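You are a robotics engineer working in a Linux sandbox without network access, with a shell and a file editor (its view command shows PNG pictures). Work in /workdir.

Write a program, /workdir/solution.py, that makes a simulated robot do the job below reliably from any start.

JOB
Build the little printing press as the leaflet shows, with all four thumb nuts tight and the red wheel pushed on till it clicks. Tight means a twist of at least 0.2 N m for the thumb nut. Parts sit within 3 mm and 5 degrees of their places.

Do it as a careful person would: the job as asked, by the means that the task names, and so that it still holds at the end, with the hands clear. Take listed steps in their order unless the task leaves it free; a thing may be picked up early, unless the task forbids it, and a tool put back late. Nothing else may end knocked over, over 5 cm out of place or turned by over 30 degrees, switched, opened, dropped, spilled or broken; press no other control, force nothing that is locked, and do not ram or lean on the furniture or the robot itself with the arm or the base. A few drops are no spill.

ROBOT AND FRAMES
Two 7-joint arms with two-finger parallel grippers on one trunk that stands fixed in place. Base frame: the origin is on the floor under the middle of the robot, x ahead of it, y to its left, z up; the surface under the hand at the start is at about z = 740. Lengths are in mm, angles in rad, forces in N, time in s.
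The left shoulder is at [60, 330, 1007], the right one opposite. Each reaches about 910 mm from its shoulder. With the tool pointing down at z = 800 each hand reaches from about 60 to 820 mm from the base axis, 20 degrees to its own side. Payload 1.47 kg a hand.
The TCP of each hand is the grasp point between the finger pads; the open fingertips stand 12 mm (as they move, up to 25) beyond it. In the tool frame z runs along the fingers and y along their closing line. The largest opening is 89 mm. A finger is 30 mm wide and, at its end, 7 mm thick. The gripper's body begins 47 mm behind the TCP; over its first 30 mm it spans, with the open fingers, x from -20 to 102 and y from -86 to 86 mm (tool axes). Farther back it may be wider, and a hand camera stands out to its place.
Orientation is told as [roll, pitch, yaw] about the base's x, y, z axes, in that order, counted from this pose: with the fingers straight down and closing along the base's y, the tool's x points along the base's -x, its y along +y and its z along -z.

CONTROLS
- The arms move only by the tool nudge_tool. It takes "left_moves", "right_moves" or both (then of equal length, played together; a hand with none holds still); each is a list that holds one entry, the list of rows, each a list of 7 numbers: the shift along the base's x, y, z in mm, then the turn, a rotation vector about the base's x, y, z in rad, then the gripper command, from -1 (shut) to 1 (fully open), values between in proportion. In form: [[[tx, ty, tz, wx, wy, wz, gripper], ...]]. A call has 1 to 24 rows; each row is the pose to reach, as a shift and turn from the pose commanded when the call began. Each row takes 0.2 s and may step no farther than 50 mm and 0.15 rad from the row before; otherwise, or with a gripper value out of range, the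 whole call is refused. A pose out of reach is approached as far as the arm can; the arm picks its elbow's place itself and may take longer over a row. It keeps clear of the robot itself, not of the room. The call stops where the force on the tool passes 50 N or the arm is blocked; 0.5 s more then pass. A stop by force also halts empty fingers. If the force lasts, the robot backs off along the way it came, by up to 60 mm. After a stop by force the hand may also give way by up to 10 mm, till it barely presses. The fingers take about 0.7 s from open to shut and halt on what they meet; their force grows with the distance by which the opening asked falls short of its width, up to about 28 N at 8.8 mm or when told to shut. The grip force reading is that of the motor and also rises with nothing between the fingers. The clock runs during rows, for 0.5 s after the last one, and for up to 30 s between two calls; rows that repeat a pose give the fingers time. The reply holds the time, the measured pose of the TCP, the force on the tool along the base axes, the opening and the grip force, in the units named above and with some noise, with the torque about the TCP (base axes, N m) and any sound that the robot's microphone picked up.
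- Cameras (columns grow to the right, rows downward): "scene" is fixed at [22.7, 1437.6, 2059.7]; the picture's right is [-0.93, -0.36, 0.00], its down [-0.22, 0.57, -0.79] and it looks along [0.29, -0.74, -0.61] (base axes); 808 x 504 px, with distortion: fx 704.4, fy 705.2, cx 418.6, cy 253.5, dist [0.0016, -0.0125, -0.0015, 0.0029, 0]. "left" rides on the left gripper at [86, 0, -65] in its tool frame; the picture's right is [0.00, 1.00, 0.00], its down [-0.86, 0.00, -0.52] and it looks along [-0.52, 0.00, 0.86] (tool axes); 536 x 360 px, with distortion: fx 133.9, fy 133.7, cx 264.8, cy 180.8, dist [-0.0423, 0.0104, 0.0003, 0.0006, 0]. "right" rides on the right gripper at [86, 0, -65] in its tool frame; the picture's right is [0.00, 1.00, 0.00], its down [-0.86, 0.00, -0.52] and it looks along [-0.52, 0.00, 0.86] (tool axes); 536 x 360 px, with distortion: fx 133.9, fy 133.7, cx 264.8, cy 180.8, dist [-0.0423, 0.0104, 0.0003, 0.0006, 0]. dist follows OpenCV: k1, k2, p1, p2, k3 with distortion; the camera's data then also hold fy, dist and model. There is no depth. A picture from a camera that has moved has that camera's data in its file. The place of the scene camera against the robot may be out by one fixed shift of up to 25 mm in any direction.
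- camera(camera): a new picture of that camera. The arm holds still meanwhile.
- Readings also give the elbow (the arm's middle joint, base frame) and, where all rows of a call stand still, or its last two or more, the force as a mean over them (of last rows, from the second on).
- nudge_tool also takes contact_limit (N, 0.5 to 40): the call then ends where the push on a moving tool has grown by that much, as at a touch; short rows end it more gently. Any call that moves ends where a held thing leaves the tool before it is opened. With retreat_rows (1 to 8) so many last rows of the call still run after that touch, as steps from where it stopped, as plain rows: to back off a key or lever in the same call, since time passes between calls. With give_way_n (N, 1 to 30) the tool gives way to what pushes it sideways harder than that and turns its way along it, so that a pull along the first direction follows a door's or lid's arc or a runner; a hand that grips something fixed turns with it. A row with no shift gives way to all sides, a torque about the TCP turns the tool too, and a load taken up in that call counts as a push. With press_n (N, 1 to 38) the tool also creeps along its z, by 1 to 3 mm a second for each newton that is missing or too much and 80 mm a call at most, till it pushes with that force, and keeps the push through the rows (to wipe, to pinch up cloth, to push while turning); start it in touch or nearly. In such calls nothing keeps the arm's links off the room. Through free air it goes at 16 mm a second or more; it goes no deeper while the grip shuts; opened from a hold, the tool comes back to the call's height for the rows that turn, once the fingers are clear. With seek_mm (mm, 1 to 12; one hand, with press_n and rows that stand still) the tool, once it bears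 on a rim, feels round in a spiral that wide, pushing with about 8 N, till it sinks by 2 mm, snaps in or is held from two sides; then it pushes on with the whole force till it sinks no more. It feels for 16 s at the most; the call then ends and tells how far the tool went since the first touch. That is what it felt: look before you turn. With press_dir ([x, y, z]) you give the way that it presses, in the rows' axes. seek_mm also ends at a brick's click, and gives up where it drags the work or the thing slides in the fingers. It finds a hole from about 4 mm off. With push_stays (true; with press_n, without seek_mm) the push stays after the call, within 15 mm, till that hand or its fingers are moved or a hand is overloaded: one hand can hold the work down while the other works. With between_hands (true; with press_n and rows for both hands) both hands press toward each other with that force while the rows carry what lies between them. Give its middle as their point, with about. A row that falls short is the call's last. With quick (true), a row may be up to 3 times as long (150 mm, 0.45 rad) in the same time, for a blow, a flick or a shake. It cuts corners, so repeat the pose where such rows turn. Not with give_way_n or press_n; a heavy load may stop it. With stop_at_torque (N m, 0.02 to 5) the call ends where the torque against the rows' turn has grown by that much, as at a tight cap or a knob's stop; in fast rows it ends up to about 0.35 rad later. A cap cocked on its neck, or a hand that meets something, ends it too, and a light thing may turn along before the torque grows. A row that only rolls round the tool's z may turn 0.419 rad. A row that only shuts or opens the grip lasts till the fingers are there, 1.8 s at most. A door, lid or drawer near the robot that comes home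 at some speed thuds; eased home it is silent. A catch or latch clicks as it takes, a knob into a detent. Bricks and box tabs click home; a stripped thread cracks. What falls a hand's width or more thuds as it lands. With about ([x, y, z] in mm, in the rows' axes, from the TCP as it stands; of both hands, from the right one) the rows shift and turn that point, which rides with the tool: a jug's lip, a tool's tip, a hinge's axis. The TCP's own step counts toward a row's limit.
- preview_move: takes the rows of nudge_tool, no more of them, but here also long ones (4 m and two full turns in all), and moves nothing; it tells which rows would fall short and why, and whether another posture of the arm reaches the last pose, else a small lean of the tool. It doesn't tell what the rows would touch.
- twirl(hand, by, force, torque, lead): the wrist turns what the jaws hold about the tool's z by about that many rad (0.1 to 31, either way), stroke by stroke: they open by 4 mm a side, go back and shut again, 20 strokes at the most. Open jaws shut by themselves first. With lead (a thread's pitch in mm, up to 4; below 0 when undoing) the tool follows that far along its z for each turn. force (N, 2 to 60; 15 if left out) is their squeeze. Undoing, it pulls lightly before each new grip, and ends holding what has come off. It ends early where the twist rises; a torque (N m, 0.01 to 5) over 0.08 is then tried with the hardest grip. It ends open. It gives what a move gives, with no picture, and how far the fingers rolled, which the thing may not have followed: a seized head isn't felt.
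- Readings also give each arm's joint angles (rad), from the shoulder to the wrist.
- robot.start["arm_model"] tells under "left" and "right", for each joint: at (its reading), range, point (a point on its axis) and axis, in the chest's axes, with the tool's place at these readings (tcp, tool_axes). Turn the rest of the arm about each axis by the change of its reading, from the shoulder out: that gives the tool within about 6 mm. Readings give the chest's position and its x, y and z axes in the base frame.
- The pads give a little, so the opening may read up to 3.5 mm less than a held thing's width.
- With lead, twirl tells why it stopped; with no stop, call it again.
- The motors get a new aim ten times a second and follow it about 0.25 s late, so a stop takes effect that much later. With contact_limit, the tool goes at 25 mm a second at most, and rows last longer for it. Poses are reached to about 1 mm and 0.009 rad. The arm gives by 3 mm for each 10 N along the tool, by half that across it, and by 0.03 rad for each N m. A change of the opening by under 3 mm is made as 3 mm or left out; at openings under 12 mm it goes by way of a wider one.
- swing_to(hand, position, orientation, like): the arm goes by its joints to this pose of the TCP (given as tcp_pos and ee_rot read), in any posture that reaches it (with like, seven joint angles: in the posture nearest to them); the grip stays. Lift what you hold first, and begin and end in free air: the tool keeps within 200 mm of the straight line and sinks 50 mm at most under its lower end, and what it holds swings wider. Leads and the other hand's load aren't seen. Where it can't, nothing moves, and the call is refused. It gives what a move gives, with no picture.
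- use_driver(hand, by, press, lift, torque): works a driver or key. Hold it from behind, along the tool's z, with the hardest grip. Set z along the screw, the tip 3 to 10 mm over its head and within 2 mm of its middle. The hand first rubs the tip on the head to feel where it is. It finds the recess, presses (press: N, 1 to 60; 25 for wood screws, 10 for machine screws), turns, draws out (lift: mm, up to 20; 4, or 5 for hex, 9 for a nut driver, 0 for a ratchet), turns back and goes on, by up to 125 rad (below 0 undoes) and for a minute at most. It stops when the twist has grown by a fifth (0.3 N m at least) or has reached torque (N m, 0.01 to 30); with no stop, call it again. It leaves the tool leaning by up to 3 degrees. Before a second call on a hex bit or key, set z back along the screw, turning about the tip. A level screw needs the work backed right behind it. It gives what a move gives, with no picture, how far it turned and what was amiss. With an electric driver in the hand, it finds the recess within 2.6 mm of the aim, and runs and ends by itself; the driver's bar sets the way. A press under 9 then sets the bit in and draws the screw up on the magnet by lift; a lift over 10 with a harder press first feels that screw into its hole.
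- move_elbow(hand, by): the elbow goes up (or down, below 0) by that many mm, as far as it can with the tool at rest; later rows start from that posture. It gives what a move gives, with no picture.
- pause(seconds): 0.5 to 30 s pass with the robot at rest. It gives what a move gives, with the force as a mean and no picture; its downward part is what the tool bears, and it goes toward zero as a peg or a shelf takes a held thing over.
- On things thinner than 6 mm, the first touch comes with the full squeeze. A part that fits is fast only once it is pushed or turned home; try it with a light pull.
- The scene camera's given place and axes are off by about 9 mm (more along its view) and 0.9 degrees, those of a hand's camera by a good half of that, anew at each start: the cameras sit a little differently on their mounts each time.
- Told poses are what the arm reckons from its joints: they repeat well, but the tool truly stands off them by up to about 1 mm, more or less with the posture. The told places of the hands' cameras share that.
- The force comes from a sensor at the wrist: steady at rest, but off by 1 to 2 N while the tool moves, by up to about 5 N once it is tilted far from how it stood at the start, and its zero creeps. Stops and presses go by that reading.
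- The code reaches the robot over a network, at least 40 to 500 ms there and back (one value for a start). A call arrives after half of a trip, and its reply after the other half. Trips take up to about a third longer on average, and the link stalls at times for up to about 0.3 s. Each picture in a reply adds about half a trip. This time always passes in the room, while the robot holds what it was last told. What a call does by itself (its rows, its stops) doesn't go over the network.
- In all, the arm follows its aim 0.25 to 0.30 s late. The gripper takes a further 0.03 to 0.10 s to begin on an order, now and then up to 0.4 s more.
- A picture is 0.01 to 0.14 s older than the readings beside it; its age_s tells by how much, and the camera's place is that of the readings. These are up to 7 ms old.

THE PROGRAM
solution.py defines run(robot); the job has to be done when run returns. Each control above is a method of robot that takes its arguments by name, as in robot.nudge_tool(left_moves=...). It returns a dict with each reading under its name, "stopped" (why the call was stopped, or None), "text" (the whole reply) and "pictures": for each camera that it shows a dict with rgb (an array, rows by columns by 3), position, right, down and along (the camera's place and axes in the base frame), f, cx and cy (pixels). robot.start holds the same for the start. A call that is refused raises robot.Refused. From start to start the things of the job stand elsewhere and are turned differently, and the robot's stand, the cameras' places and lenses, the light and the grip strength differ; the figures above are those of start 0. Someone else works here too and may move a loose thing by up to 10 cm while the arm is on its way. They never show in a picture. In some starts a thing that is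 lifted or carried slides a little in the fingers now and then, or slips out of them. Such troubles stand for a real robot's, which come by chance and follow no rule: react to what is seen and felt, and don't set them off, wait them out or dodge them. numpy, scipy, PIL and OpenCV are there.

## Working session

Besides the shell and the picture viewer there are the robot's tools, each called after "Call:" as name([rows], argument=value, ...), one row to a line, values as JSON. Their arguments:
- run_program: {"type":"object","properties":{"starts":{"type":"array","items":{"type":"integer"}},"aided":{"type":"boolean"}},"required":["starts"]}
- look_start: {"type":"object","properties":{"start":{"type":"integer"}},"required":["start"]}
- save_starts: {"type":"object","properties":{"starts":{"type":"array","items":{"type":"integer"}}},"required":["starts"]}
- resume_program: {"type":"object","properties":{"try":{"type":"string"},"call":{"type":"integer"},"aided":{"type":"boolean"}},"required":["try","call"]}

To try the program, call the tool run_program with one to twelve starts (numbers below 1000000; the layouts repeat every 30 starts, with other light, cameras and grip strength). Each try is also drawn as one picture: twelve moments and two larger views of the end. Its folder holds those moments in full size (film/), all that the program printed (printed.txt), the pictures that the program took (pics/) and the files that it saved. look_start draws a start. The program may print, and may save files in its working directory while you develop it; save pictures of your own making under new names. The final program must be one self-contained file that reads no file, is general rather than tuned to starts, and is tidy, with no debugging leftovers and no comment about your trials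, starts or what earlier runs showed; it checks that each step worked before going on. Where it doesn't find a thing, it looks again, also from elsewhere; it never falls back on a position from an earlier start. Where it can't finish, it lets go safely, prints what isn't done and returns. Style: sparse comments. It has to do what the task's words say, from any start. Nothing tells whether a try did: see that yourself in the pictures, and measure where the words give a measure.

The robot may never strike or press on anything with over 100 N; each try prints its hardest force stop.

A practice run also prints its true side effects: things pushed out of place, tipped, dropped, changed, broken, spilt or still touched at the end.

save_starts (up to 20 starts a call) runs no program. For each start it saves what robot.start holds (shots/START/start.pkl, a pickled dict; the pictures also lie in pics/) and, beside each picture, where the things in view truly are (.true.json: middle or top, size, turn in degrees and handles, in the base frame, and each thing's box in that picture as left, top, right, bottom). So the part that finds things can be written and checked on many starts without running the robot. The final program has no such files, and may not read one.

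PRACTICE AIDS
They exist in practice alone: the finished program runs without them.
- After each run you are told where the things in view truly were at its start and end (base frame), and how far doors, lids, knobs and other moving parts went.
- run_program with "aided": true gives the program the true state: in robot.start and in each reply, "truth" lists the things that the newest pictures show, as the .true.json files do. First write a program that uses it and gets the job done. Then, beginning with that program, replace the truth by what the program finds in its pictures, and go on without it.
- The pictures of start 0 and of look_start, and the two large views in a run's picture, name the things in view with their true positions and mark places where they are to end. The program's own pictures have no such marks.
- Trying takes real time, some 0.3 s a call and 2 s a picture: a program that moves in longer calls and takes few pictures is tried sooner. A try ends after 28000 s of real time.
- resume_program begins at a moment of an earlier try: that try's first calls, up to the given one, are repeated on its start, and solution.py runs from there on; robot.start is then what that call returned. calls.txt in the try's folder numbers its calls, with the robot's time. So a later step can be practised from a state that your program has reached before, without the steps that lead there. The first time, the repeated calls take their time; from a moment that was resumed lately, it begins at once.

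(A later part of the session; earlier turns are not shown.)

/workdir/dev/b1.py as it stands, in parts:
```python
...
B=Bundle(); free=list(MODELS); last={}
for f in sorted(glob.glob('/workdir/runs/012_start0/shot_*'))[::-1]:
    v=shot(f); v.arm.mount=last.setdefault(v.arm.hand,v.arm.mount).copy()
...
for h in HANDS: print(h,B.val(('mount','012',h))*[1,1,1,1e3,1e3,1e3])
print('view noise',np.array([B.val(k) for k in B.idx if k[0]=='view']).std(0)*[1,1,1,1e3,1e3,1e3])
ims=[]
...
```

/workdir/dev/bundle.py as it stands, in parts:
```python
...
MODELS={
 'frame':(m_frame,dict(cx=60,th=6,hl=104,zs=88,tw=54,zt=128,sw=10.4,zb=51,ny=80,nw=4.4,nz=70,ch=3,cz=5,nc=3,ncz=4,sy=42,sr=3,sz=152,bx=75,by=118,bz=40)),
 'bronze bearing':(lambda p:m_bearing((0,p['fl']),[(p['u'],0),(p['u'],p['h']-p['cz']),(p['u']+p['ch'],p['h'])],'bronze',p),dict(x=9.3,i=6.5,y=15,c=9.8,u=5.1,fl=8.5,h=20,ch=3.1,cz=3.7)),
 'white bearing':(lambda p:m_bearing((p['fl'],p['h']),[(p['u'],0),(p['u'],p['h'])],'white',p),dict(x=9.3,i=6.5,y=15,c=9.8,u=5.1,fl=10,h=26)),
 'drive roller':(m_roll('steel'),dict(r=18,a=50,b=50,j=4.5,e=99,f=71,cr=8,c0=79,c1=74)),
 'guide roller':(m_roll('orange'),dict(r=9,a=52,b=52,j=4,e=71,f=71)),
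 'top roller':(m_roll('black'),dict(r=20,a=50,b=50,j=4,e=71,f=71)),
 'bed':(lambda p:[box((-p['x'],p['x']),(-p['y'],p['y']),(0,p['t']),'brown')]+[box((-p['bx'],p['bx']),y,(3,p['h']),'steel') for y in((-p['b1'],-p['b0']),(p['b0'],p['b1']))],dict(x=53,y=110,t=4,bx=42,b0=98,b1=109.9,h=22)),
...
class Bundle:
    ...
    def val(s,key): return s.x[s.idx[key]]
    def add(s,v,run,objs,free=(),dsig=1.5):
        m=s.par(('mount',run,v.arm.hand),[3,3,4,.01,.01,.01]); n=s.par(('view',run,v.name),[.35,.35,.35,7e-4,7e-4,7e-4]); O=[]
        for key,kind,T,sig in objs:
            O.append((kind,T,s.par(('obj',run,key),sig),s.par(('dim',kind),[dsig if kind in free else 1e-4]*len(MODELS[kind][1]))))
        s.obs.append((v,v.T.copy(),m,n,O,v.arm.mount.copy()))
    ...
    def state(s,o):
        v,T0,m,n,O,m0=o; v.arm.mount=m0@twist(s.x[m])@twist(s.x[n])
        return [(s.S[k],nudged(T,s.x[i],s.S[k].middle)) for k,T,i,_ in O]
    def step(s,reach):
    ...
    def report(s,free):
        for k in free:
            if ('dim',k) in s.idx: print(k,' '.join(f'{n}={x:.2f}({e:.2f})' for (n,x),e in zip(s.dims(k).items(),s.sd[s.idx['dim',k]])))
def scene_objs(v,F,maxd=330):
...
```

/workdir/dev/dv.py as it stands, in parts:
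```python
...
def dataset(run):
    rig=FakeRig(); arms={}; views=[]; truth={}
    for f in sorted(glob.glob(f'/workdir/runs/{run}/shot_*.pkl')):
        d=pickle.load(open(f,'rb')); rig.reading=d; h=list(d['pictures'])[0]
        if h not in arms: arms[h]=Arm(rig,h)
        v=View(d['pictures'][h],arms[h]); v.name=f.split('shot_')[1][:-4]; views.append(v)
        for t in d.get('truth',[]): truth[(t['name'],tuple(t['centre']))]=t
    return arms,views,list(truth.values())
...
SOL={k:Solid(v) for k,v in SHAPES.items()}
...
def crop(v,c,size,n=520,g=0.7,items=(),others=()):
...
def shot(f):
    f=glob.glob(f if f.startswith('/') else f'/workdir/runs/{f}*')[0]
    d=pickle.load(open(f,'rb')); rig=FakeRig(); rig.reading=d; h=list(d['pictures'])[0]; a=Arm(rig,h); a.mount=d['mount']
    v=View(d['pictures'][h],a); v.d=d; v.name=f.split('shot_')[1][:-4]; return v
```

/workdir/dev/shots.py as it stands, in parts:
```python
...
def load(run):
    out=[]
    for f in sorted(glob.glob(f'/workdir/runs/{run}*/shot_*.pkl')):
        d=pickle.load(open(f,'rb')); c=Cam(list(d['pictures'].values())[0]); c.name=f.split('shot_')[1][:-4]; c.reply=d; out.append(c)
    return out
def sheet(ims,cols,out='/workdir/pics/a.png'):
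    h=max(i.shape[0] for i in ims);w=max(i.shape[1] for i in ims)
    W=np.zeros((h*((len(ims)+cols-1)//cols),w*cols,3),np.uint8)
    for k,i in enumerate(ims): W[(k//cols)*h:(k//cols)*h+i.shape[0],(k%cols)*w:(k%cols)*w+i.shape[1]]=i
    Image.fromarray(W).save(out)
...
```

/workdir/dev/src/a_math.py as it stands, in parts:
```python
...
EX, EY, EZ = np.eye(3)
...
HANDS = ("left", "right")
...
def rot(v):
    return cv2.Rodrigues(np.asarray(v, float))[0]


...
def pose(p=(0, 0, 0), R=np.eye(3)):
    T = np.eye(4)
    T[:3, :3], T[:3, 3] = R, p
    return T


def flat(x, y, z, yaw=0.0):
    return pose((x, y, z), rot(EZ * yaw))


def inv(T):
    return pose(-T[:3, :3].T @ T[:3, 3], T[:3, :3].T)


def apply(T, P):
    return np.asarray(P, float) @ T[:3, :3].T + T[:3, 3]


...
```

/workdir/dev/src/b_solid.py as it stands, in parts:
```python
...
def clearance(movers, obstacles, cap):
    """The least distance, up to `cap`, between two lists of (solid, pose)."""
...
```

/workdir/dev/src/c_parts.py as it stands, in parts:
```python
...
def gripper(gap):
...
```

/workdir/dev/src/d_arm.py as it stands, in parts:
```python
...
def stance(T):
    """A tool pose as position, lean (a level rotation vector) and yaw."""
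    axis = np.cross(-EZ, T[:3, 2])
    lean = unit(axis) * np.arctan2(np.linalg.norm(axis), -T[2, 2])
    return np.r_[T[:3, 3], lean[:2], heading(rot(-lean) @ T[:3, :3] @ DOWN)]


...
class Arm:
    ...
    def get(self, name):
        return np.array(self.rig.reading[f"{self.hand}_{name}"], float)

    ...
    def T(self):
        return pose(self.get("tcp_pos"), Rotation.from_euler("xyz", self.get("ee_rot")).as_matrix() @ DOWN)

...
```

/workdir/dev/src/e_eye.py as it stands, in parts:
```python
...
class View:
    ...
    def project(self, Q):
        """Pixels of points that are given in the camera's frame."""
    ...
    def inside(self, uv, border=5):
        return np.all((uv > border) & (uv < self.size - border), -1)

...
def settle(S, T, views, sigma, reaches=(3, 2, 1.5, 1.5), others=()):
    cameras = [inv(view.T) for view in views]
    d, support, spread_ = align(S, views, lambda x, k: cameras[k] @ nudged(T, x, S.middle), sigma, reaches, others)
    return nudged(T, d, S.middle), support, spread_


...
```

```bash
cd /workdir/runs/017_start0; head -18 printed.txt | cut -c1-200; cd /workdir/dev; cat > t2.py <<'E'
from dv import *
ims=[]
for f in sorted(glob.glob('/workdir/runs/017_start0/shot_*')):
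    v=shot(f); im=crop(v,apply(v.tool,(0,0,45)),170,620); cv2.putText(im,v.name,(5,20),0,.6,(255,0,0),2); ims.append(im)
sheet(ims[:6],3)
E
python t2.py
```

```text
wheel 0 right drop 0 put [  0. -25. 180.]
 hover 0.58 [-0.9 -2.2 -0.1 -0.   0.1 -0.6] [0.15 0.18 0.38]
 at True [ 0.1 -0.1  0.1  0.1  0.   0.1]
 gap 22.4 width 23 grip 28.1 (array([-0.2, -0.1,  0.2]), array([-0.02, -0.03, -0.02]))
 load [-0.5 -0.5 -0.8] [ 0.06 -0.01  0.05] gap 22.4
 aim frame 0.69 [ 0.5 -0.4 -0.1 -0.  -0.2  0. ] part 0.47 [-0.97  0.09  1.38] [ 0.27 -0.77 -0.54] +- [0.12 0.09 0.15] [0.21 0.1  0.14]
[([635.0, -100.0, 804.0], -90.0, 90), ([534.0, -100.0, 804.0], -89.0, 90)] 302
   [304 nudge_tool] stop=stopped in row 14 (right hand): the force on the tool changed by as much as was asked; the commanded pose now lies on the row's line, as far along as the tool got {}
 lower [0. 0. 0.] False [-3.  -0.3 -0.9 -0.1 -0.3  0. ] [ 1.1 -0.1 -1.2] [0.04 0.13 0.01]
   [307 nudge_tool] stop=stopped in row 5 (right hand): the force on the tool changed by as much as was asked; the commanded pose now lies on the row's line, as far along as the tool got {}
 lower [0.   0.43 1.12] False [-1.7  0.8  0.9  0.1 -0.1 -0.1] [ 0.2  0.5 -0.1] [ 0.02 -0.04  0.  ]
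   [309 nudge_tool] stop=stopped in row 5 (right hand): the force on the tool changed by as much as was asked; the commanded pose now lies on the row's line, as far along as the tool got {}
 lower [ 0.   -0.75  0.94] False [-1.7 -0.7  0.6  0.1 -0.2  0. ] [-1.   0.1  1.3] [ 0.03 -0.05  0.05]
   [311 nudge_tool] stop=stopped in row 5 (right hand): the force on the tool changed by as much as was asked; the commanded pose now lies on the row's line, as far along as the tool got {}
 lower [-0.   -1.19 -0.18] False [-2.2 -0.5 -1.  -0.1 -0.  -0.1] [-1.9 -0.6  2.3] [-0.04 -0.03  0.01]
   [313 nudge_tool] stop=stopped in row 5 (right hand): the force on the tool changed by as much as was asked; the commanded pose now lies on the row's line, as far along as the tool got {}
 lower [-0.   -0.43 -1.12] False [-1.8  0.  -1.4 -0.3  0.1  0. ] [-0.6 -0.1  0. ] [0.03 0.01 0.03]
   [315 nudge_tool] stop=stopped in row 4 (right hand): the force on the tool changed by as much as was asked; the commanded pose now lies on the row's line, as far along as the tool got {}
```

View /workdir/pics/a.png

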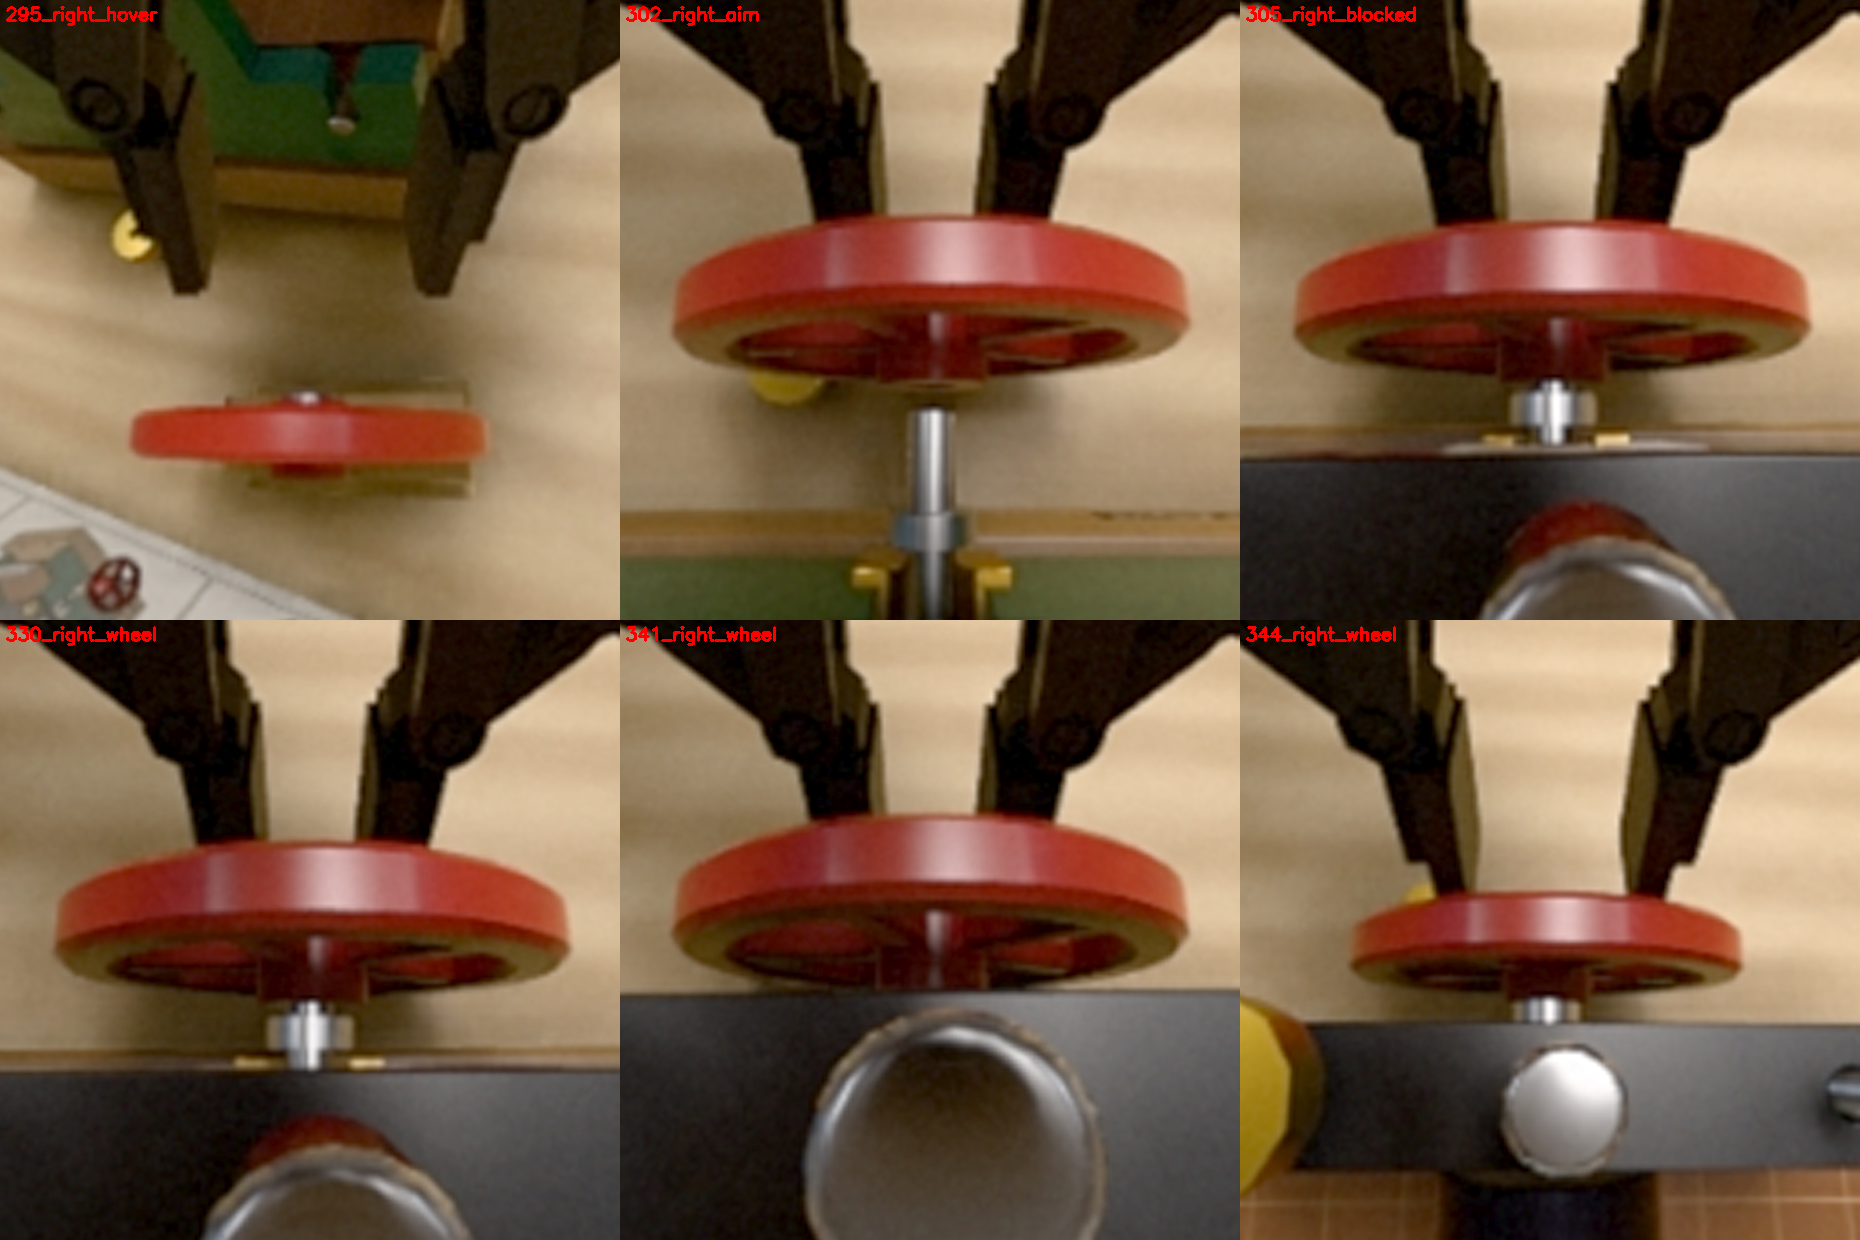

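```bash
cd /workdir/dev; export OMP_NUM_THREADS=1 OPENBLAS_NUM_THREADS=1; tail -8 ../runs/017_start0/calls.txt; cat > t2.py <<'E'
from dv import *
for n in ('330','341','344'):
    v=shot('017_start0/shot_'+n); d=v.d
    print(stance(v.tool),v.gap,d['right_force'],d['right_ft_torque'],[ (t['centre']) for t in d['truth'] if 'hand wheel' in t['name']])
print([k for k in d])
W=flat(561,-100,805); 
print(clearance([(gripper(36)[0],v.tool)],[(SOL['wheel'],W)],30), apply(inv(W)@v.tool,[(15,0,24),(-15,0,24)]))
E
python t2.py; ls ../runs/017_start0/film
```

```text
337 792.8 s nudge_tool
338 794.1 s nudge_tool
339 795.4 s nudge_tool
340 796.7 s nudge_tool
341 796.9 s camera
342 799.4 s nudge_tool
343 801.0 s nudge_tool
344 801.1 s camera
[526.5  -98.3  820.    -0.    -0.44   3.14] 22.1 [0.5, -1.3, -1.9] [-0.01, 0.01, -0.02] [[558.0, -99.0, 804.0]]
[532.5  -98.6  819.    -0.01  -0.44   3.13] 22.1 [-43.5, -9.5, 10.0] [-0.11, 0.53, -0.61] [[561.0, -99.0, 804.0]]
[532.3  -99.2  852.2    0.01  -0.45   3.14] 35.4 [-5.9, -0.8, -7.3] [0.06, 0.21, -0.03] [[561.0, -100.0, 806.0]]
['stopped', 'text', 'time_s', 'left_tcp_pos', 'left_ee_rot', 'left_force', 'left_ft_torque', 'left_finger_gap', 'left_gripper_force', 'left_joint angles', 'left_elbow', 'right_tcp_pos', 'right_ee_rot', 'right_force', 'right_ft_torque', 'right_finger_gap', 'right_gripper_force', 'right_joint angles', 'right_elbow', 'chest position', 'chest axes', 'pictures', 'arm_model', "right joints allow a turn about the tool's z of", 'truth', 'left_mean force', 'right_mean force', 'taken', 'stopped in row 14 (right hand)', 'stopped in row 5 (right hand)', 'stopped in row 4 (right hand)', 'stopped in row 3 (right hand)', 'heard', 'mount', 'F', 'things']
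-0.2456530576865532 [[ -4.69   0.95  32.21]
 [-31.65   1.05  19.05]]
00_672s.png
01_672s.png
02_708s.png
03_708s.png
04_708s.png
05_745s.png
06_745s.png
07_785s.png
08_785s.png
09_785s.png
10_801s.png
11_801s.png
```

View /workdir/runs/017_start0/film.png

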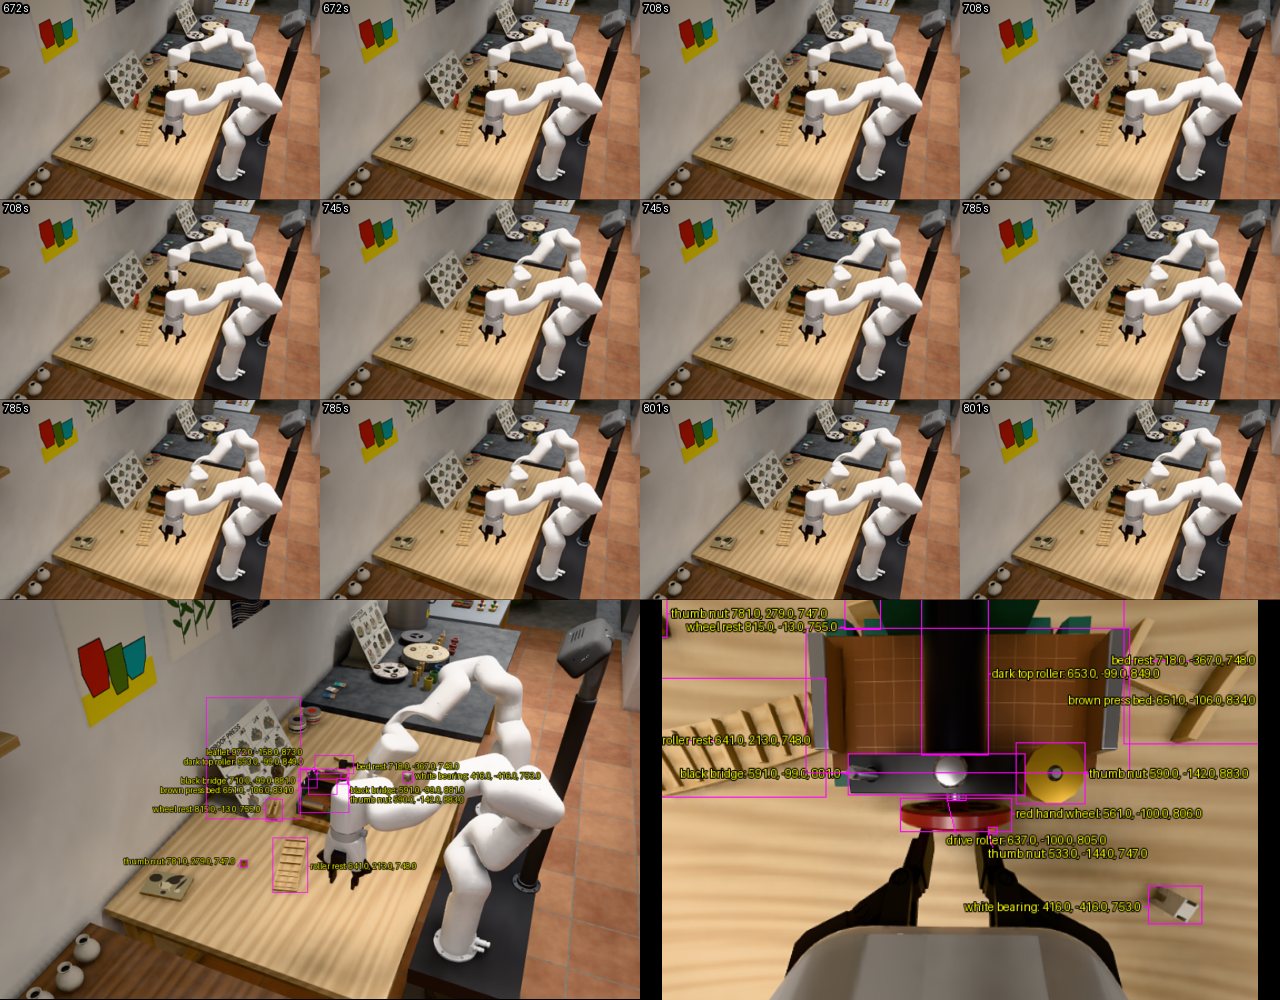

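```bash
cd /workdir/dev; export OMP_NUM_THREADS=1 OPENBLAS_NUM_THREADS=1; cat > t2.py <<'E'
from dv import *
for n in ('305','330','341','344'):
    v=shot('017_start0/shot_'+n); d=v.d
    print(n,repr(d.get('heard')),[t for t in d['truth'] if 'leaf' in t['name'] or 'rest' in t['name']] if n=='344' else '')
print({k:d[k] for k in d if k.startswith('stopped')})
E
python t2.py; cat > b2.py <<'E'
from bundle import *
MODELS['frame'][1].update(bx=72,by=123,bz=41,sz=151,nz=69)
MODELS['bed'][1].update(t=6,bx=40); MODELS['white bearing'][1].update(fl=13); MODELS['top roller'][1].update(j=4.7); MODELS['drive roller'][1].update(j=5,cr=9,c1=73,a=49.5,b=49.5)
B=Bundle(); free=list(MODELS); last={}
fs=sorted(glob.glob('/workdir/runs/012_start0/shot_*'))[::-1]+[f for r in ('013','014','017') for f in sorted(glob.glob(f'/workdir/runs/{r}_start0/shot_*'))]
for f in fs:
    v=shot(f); v.arm.mount=last.setdefault(v.arm.hand,v.arm.mount).copy(); v.name=f.split('/')[-2][:3]+v.name
    if v.name[:6] in('012129','017341','017344','013158','013164'): continue
    O=scene_objs(v,flat(650,-100,740))
    if v.name[:3]!='017': O=[o for o in O if o[1]!='wheel']
    else:
        for j,o in enumerate(O):
            if o[1]=='wheel':
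                best=max((settle(SOL['wheel'],o[2]@pose(R=rot(EX*a)),[v],[.5,.5,.5,.1,.01,.01])[1],a) for a in np.radians(range(0,72,9))); print(v.name,best)
                O[j]=(o[0],o[1],o[2]@pose(R=rot(EX*best[1])),o[3])
    B.add(v,'012',O,free)
for r in (3,2,2,1.5,1.5,1.2): B.step(r)
B.report(free)
for h in HANDS: print(h,B.val(('mount','012',h))*[1,1,1,1e3,1e3,1e3])
print('view noise',np.array([B.val(k) for k in B.idx if k[0]=='view']).std(0)*[1,1,1,1e3,1e3,1e3])
ims=[]
for o in B.obs:
    if o[0].name[:6] in ('017302','017295','013184','013202','013123','013150'):
        st=B.state(o); v=o[0]; c=apply(v.tool,(0,0,45)); near=min(st[1:],key=lambda s:np.linalg.norm(apply(s[1],s[0].middle)-c)) 
        im=crop(v,c,160,620,items=[near,st[0]],others=[s for s in st[1:]if s is not near]); ims.append(im)
sheet(ims,3)
E
time python b2.py
```

```text
305 None 
330 None 
341 'snap' 
344 'snap' [{'name': 'wheel rest', 'centre': [815.0, -13.0, 755.0], 'size': [90.0, 44.0, 30.0], 'yaw': -76.0, 'tilt': 0, 'foot_top_z': [740.0, 770.0]}, {'name': 'bed rest', 'centre': [718.0, -367.0, 748.0], 'size': [132.0, 100.0, 16.0], 'yaw': -112.0, 'tilt': 0, 'foot_top_z': [740.0, 756.0]}, {'name': 'roller rest', 'centre': [641.0, 213.0, 748.0], 'size': [250.0, 80.0, 16.0], 'yaw': -74.0, 'tilt': 0, 'foot_top_z': [740.0, 756.0]}, {'name': 'leaflet', 'centre': [972.0, -158.0, 873.0], 'size': [420.0, 193.0, 265.0], 'yaw': -92.0, 'tilt': 0, 'foot_top_z': [740.0, 1005.0]}]
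{'stopped': None, 'stopped in row 14 (right hand)': "the force on the tool changed by as much as was asked; the commanded pose now lies on the row's line, as far along as the tool got", 'stopped in row 5 (right hand)': "the force on the tool changed by as much as was asked; the commanded pose now lies on the row's line, as far along as the tool got", 'stopped in row 4 (right hand)': "the force on the tool changed by as much as was asked; the commanded pose now lies on the row's line, as far along as the tool got", 'stopped in row 3 (right hand)': "the force on the tool changed by as much as was asked; the commanded pose now lies on the row's line, as far along as the tool got"}
017295_right_hover (0.638045517619197, np.float64(0.0))
017302_right_aim (0.4887574613308465, np.float64(0.15707963267948966))
017305_right_blocked (0.3208113755563413, np.float64(0.15707963267948966))
017330_right_wheel (0.45538077322897985, np.float64(0.3141592653589793))
step 3 support 0.507
step 2 support 0.632
step 2 support 0.64
step 1.5 support 0.649
step 1.5 support 0.651
step 1.2 support 0.652
frame cx=60.02(0.02) th=5.94(0.01) hl=104.01(0.03) zs=87.68(0.05) tw=53.93(0.02) zt=127.81(0.05) sw=10.44(0.02) zb=51.28(0.16) ny=79.99(0.03) nw=4.40(0.04) nz=68.95(0.14) ch=2.91(0.04) cz=5.05(0.14) nc=2.98(0.04) ncz=4.03(0.15) sy=41.97(0.02) sr=3.02(0.01) sz=150.83(0.05) bx=71.77(0.02) by=124.84(0.03) bz=38.39(0.05)
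bronze bearing x=9.41(0.03) i=6.29(0.05) y=14.94(0.04) c=10.14(0.06) u=5.07(0.11) fl=7.48(0.24) h=19.63(0.10) ch=3.48(0.12) cz=4.80(0.34)
white bearing x=9.40(0.02) i=6.35(0.05) y=14.85(0.03) c=9.93(0.05) u=5.77(0.07) fl=13.36(0.17) h=26.10(0.09)
drive roller r=17.95(0.03) a=49.08(0.15) b=49.52(0.14) j=5.02(0.03) e=98.06(0.14) f=70.12(0.14) cr=8.96(0.04) c0=78.74(0.14) c1=72.69(0.14)
guide roller r=9.03(0.01) a=52.12(0.17) b=52.52(0.14) j=3.98(0.03) e=70.10(0.14) f=70.71(0.14)
top roller r=19.79(0.02) a=49.83(0.16) b=49.56(0.15) j=4.53(0.03) e=71.11(0.17) f=70.38(0.16)
bed x=52.47(0.03) y=109.91(0.05) t=6.01(0.05) bx=39.85(0.03) b0=98.72(0.05) b1=108.76(0.05) h=21.76(0.05)
bridge x=9.94(0.01) y=53.82(0.03) t=7.86(0.05) kr=6.52(0.02) kh=25.48(0.07) hr=4.14(0.03) hy=41.97(0.05)
thumb nut r=12.23(0.01) h=15.44(0.07) hr=3.21(0.02)
wheel hr=12.62(0.37) h0=8.79(0.20) h1=11.65(0.13) cr=8.00(1.50) ct=0.30(1.50) ri=43.02(0.34) ro=51.23(0.09) w=5.70(0.03) s=6.12(0.11)
left [ 0.17 -0.43  0.44 -0.98 -1.03 -2.68]
right [ 0.45 -0.11  0.12 -1.06 -1.17 -0.28]
view noise [0.24 0.22 0.23 0.7  0.48 0.4 ]
real	0m24.311s
user	0m23.902s
sys	0m0.377s
```

View /workdir/pics/a.png

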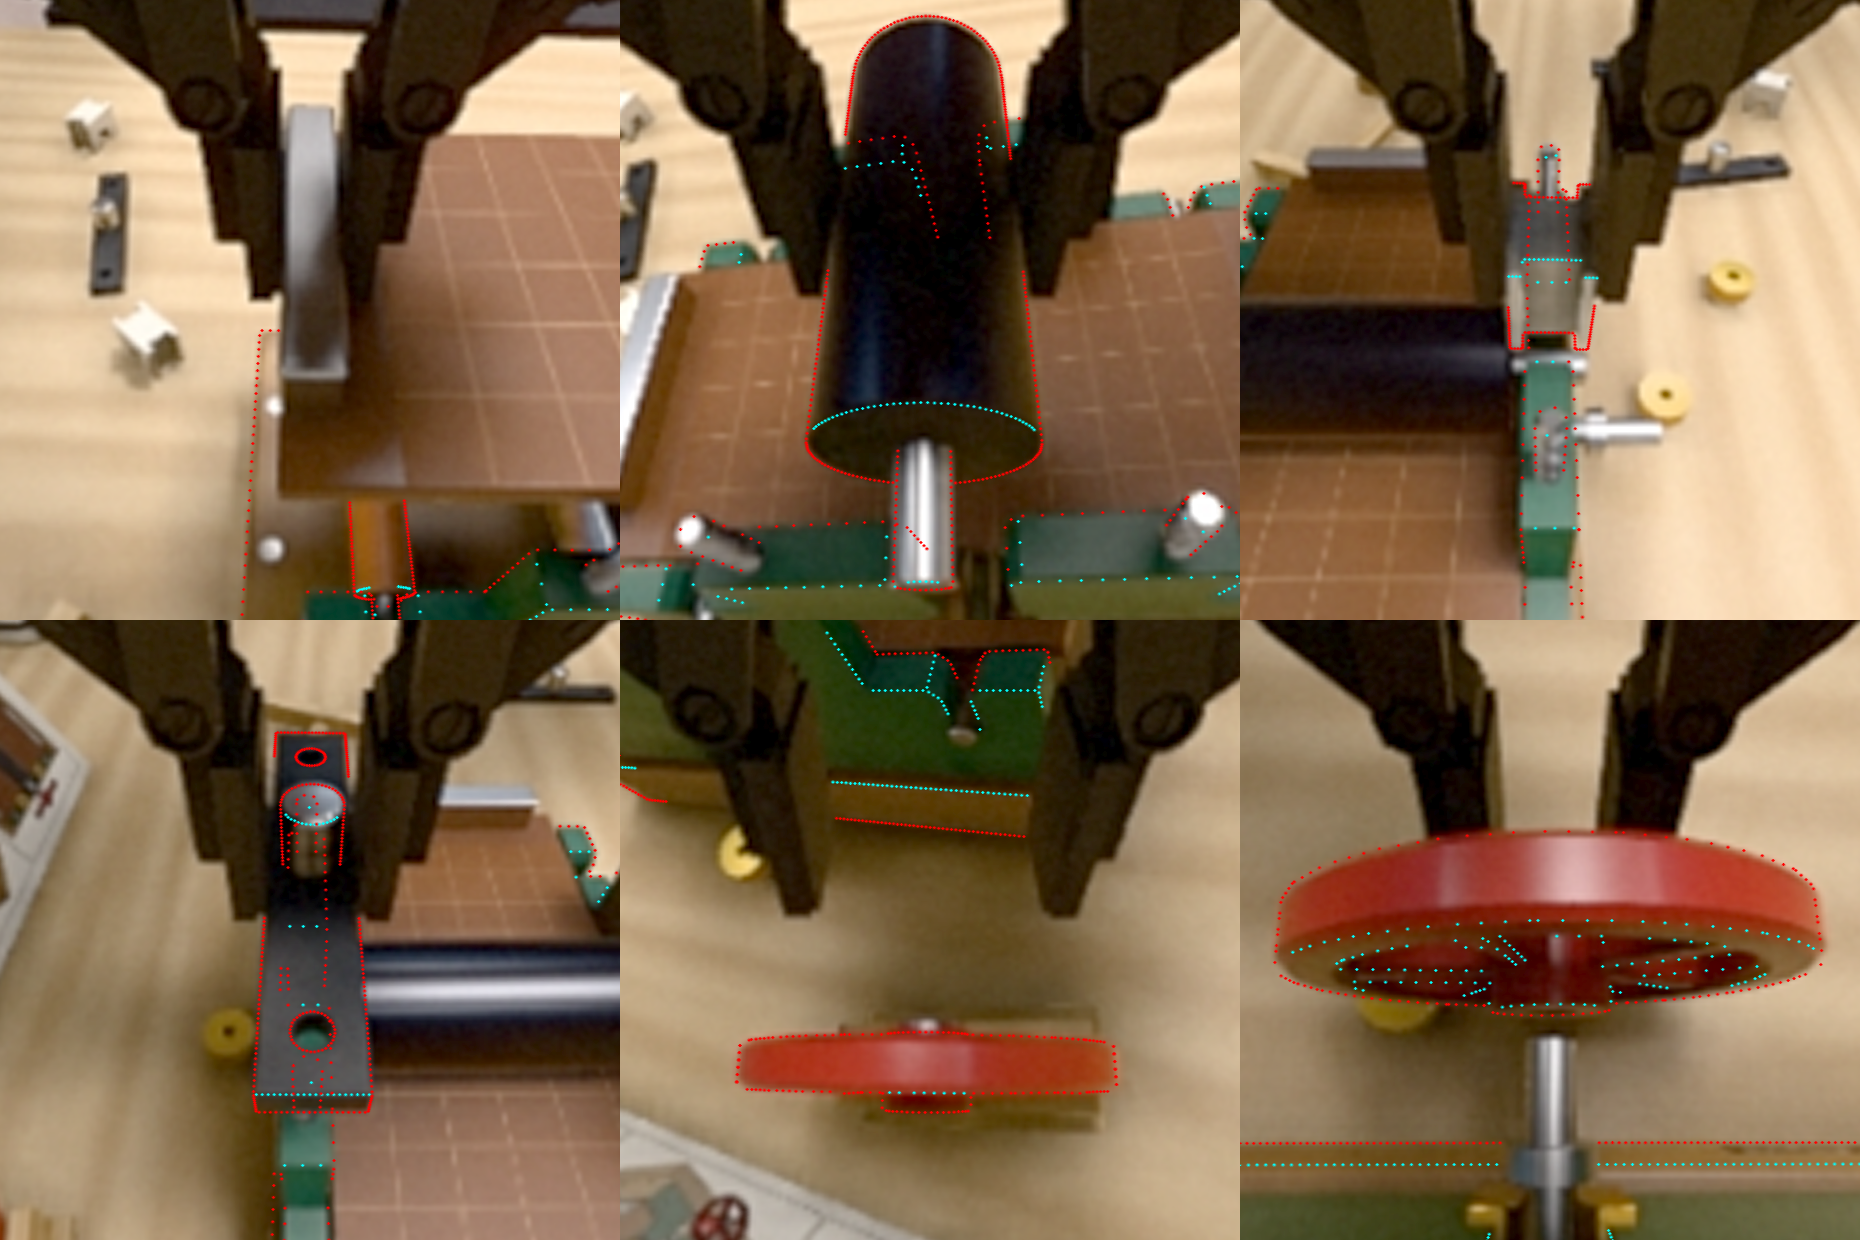

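```bash
cd /workdir/dev; export OMP_NUM_THREADS=1 OPENBLAS_NUM_THREADS=1; cat t_col.py t_cal.py; cat > t2.py <<'E'
from dv import *
cal=pickle.load(open('cal.pkl','rb')); ims=[]
for run in ['011_start9','011_start5','011_start18','011_start22']:
    arms,views,truth=dataset(run)
    for h in arms: arms[h].mount=cal[(run,h)][1]
    c=np.array([t['centre'] for t in truth if 'hand wheel' in t['name']][0])
    vs=sorted([v for v in views if v.inside(v.project(apply(inv(v.T),c)),30) and v.T[0,3]<c[0]-60],key=lambda v:np.linalg.norm(v.T[:3,3]-c))
    for v in vs[:2]: ims.append(crop(v,c,130,450))
sheet(ims,4)
E
python t2.py
```

```text
from dv import *
FC=pickle.load(open('frames_coarse.pkl','rb')); out={}; DATA=[]; ims=[]
for d in sorted(glob.glob('../runs/009*')+glob.glob('../runs/011*')):
    run=d.split('/')[-1]; s=int(run.split('start')[1]); arms,views,truth=dataset(run)
    f=FC[s]; F0=flat(round(f[0]/50)*50,round(f[1]/50)*50,TABLE)
    for h in ('right','left'):
        V=[v for v in views if v.arm.hand==h and 'start' not in v.name]
        F,sup,x=calibrate(V,F0,(12,10,8,6,4,3,2)); F,sup,x=calibrate(V,F,(2,1.5,1.5))
        print(s,h,F[:3,3]-F0[:3,3],round(heading(F),4),round(sup,2),'per view',np.abs(x[12:].reshape(-1,6)).max(0)*[1,1,1,1e3,1e3,1e3])
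        out[run,h]=(F,arms[h].mount)
    things=[true_pose(t) for t in truth if t['name'] in NAMES]
    V=[v for v in views if 'start' not in v.name]; ref=[]
    for i,(k,T) in enumerate(things):
        others=[(FRAME,F)]+[(SOL[a],b) for j,(a,b) in enumerate(things) if j!=i]
        W=sorted(V,key=lambda v:np.linalg.norm(v.T[:3,3]-T[:3,3]))[:6]
        T2,sup,_=settle(SOL[k],T,W,[1,1,.3,.01,.01,.02] if k!='bed' else [2,2,3,.1,.1,.02],others=others,reaches=(3,2,1.5) if k!='bed' else (8,6,4,3,2,1.5))
        ref.append((k,T2,sup,T2[:3,3]-T[:3,3]))
    out[run]=ref
    scene=[(FRAME,F)]+[(SOL[k],T) for k,T,_,_ in ref]
    for v in V:
        uv=np.stack(np.meshgrid(np.arange(536),np.arange(278)),-1).reshape(-1,2); rays=v.rays(uv); eye=v.T[:3,3]
        best=(TABLE-eye[2])/np.minimum(rays[:,2],-1e-3); P=eye+rays*best[:,None]
        lab=np.where((P[:,0]>300)&(P[:,0]<860)&(np.abs(P[:,1]+100)<600),'table','').astype('U16')
        for (S,T),nm in zip(scene+[v.fingers],['frame']+[r[0] for r in ref]+['']):
            near=np.nonzero(np.linalg.norm(np.cross(rays,apply(T,S.middle)-eye),axis=1)<S.radius)[0]
            for ch in np.array_split(near,max(1,len(near)//8000)):
                if not len(ch): continue
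                t,p,_=S.cast(apply(inv(T),eye),rays[ch]@T[:3,:3]); m=t<best[ch]; best[ch[m]]=t[m]
                st=S.stuff[p[m]]; lab[ch[m]]=np.where((st=='black')&(nm=='top roller'),'dark',np.where((st=='steel')&(nm=='drive roller'),'drive',st))
        names,L=np.unique(lab,return_inverse=True); L=L.reshape(278,536).astype(np.uint8)
        core=cv2.erode(L,np.ones((3,3)))==cv2.dilate(L,np.ones((3,3)))
        I=cv2.GaussianBlur(v.rgb,(0,0),0.7)[:278]
        tab=np.median(I[L==list(names).index('table')],0)
        for j,n in enumerate(names):
            px=I[(L==j)&core]
            if n and len(px): DATA.append((str(n),s,v.name,tab,px[np.random.permutation(len(px))[:60]]))
pickle.dump(out,open('cal.pkl','wb')); pickle.dump(DATA,open('col.pkl','wb'))
for k in SOL:
    R=[r for run in out if isinstance(run,str) for r in out[run] if r[0]==k]
    print(k,'support',np.percentile([r[2] for r in R],[0,25,50,100]),'err mean',np.mean([r[3] for r in R],0),'sd',np.std([r[3] for r in R],0))
from dv import *
FC=pickle.load(open('frames_coarse.pkl','rb')); out={}
for d in sorted(glob.glob('../runs/009*')+glob.glob('../runs/011*')):
    run=d.split('/')[-1]; s=int(run.split('start')[1]); arms,views,truth=dataset(run)
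    f=FC[s]
    for h in ('right','left'):
        t0=time.time(); V=[v for v in views if v.arm.hand==h and 'cal' in v.name]
        F,sup,x=calibrate(V,flat(f[0],f[1],TABLE,f[2]),(10,8,6,4,3,2,1.5,1.5))
        print(s,h,F[:3,3],round(heading(F),4),round(sup,2),x[6:9],x[9:12]*1e3,'per view',np.abs(x[12:].reshape(-1,6)).max(0)*[1,1,1,1e3,1e3,1e3],round(time.time()-t0,1))
        out[run,h]=(F,arms[h].mount)
pickle.dump(out,open('cal.pkl','wb'))
```

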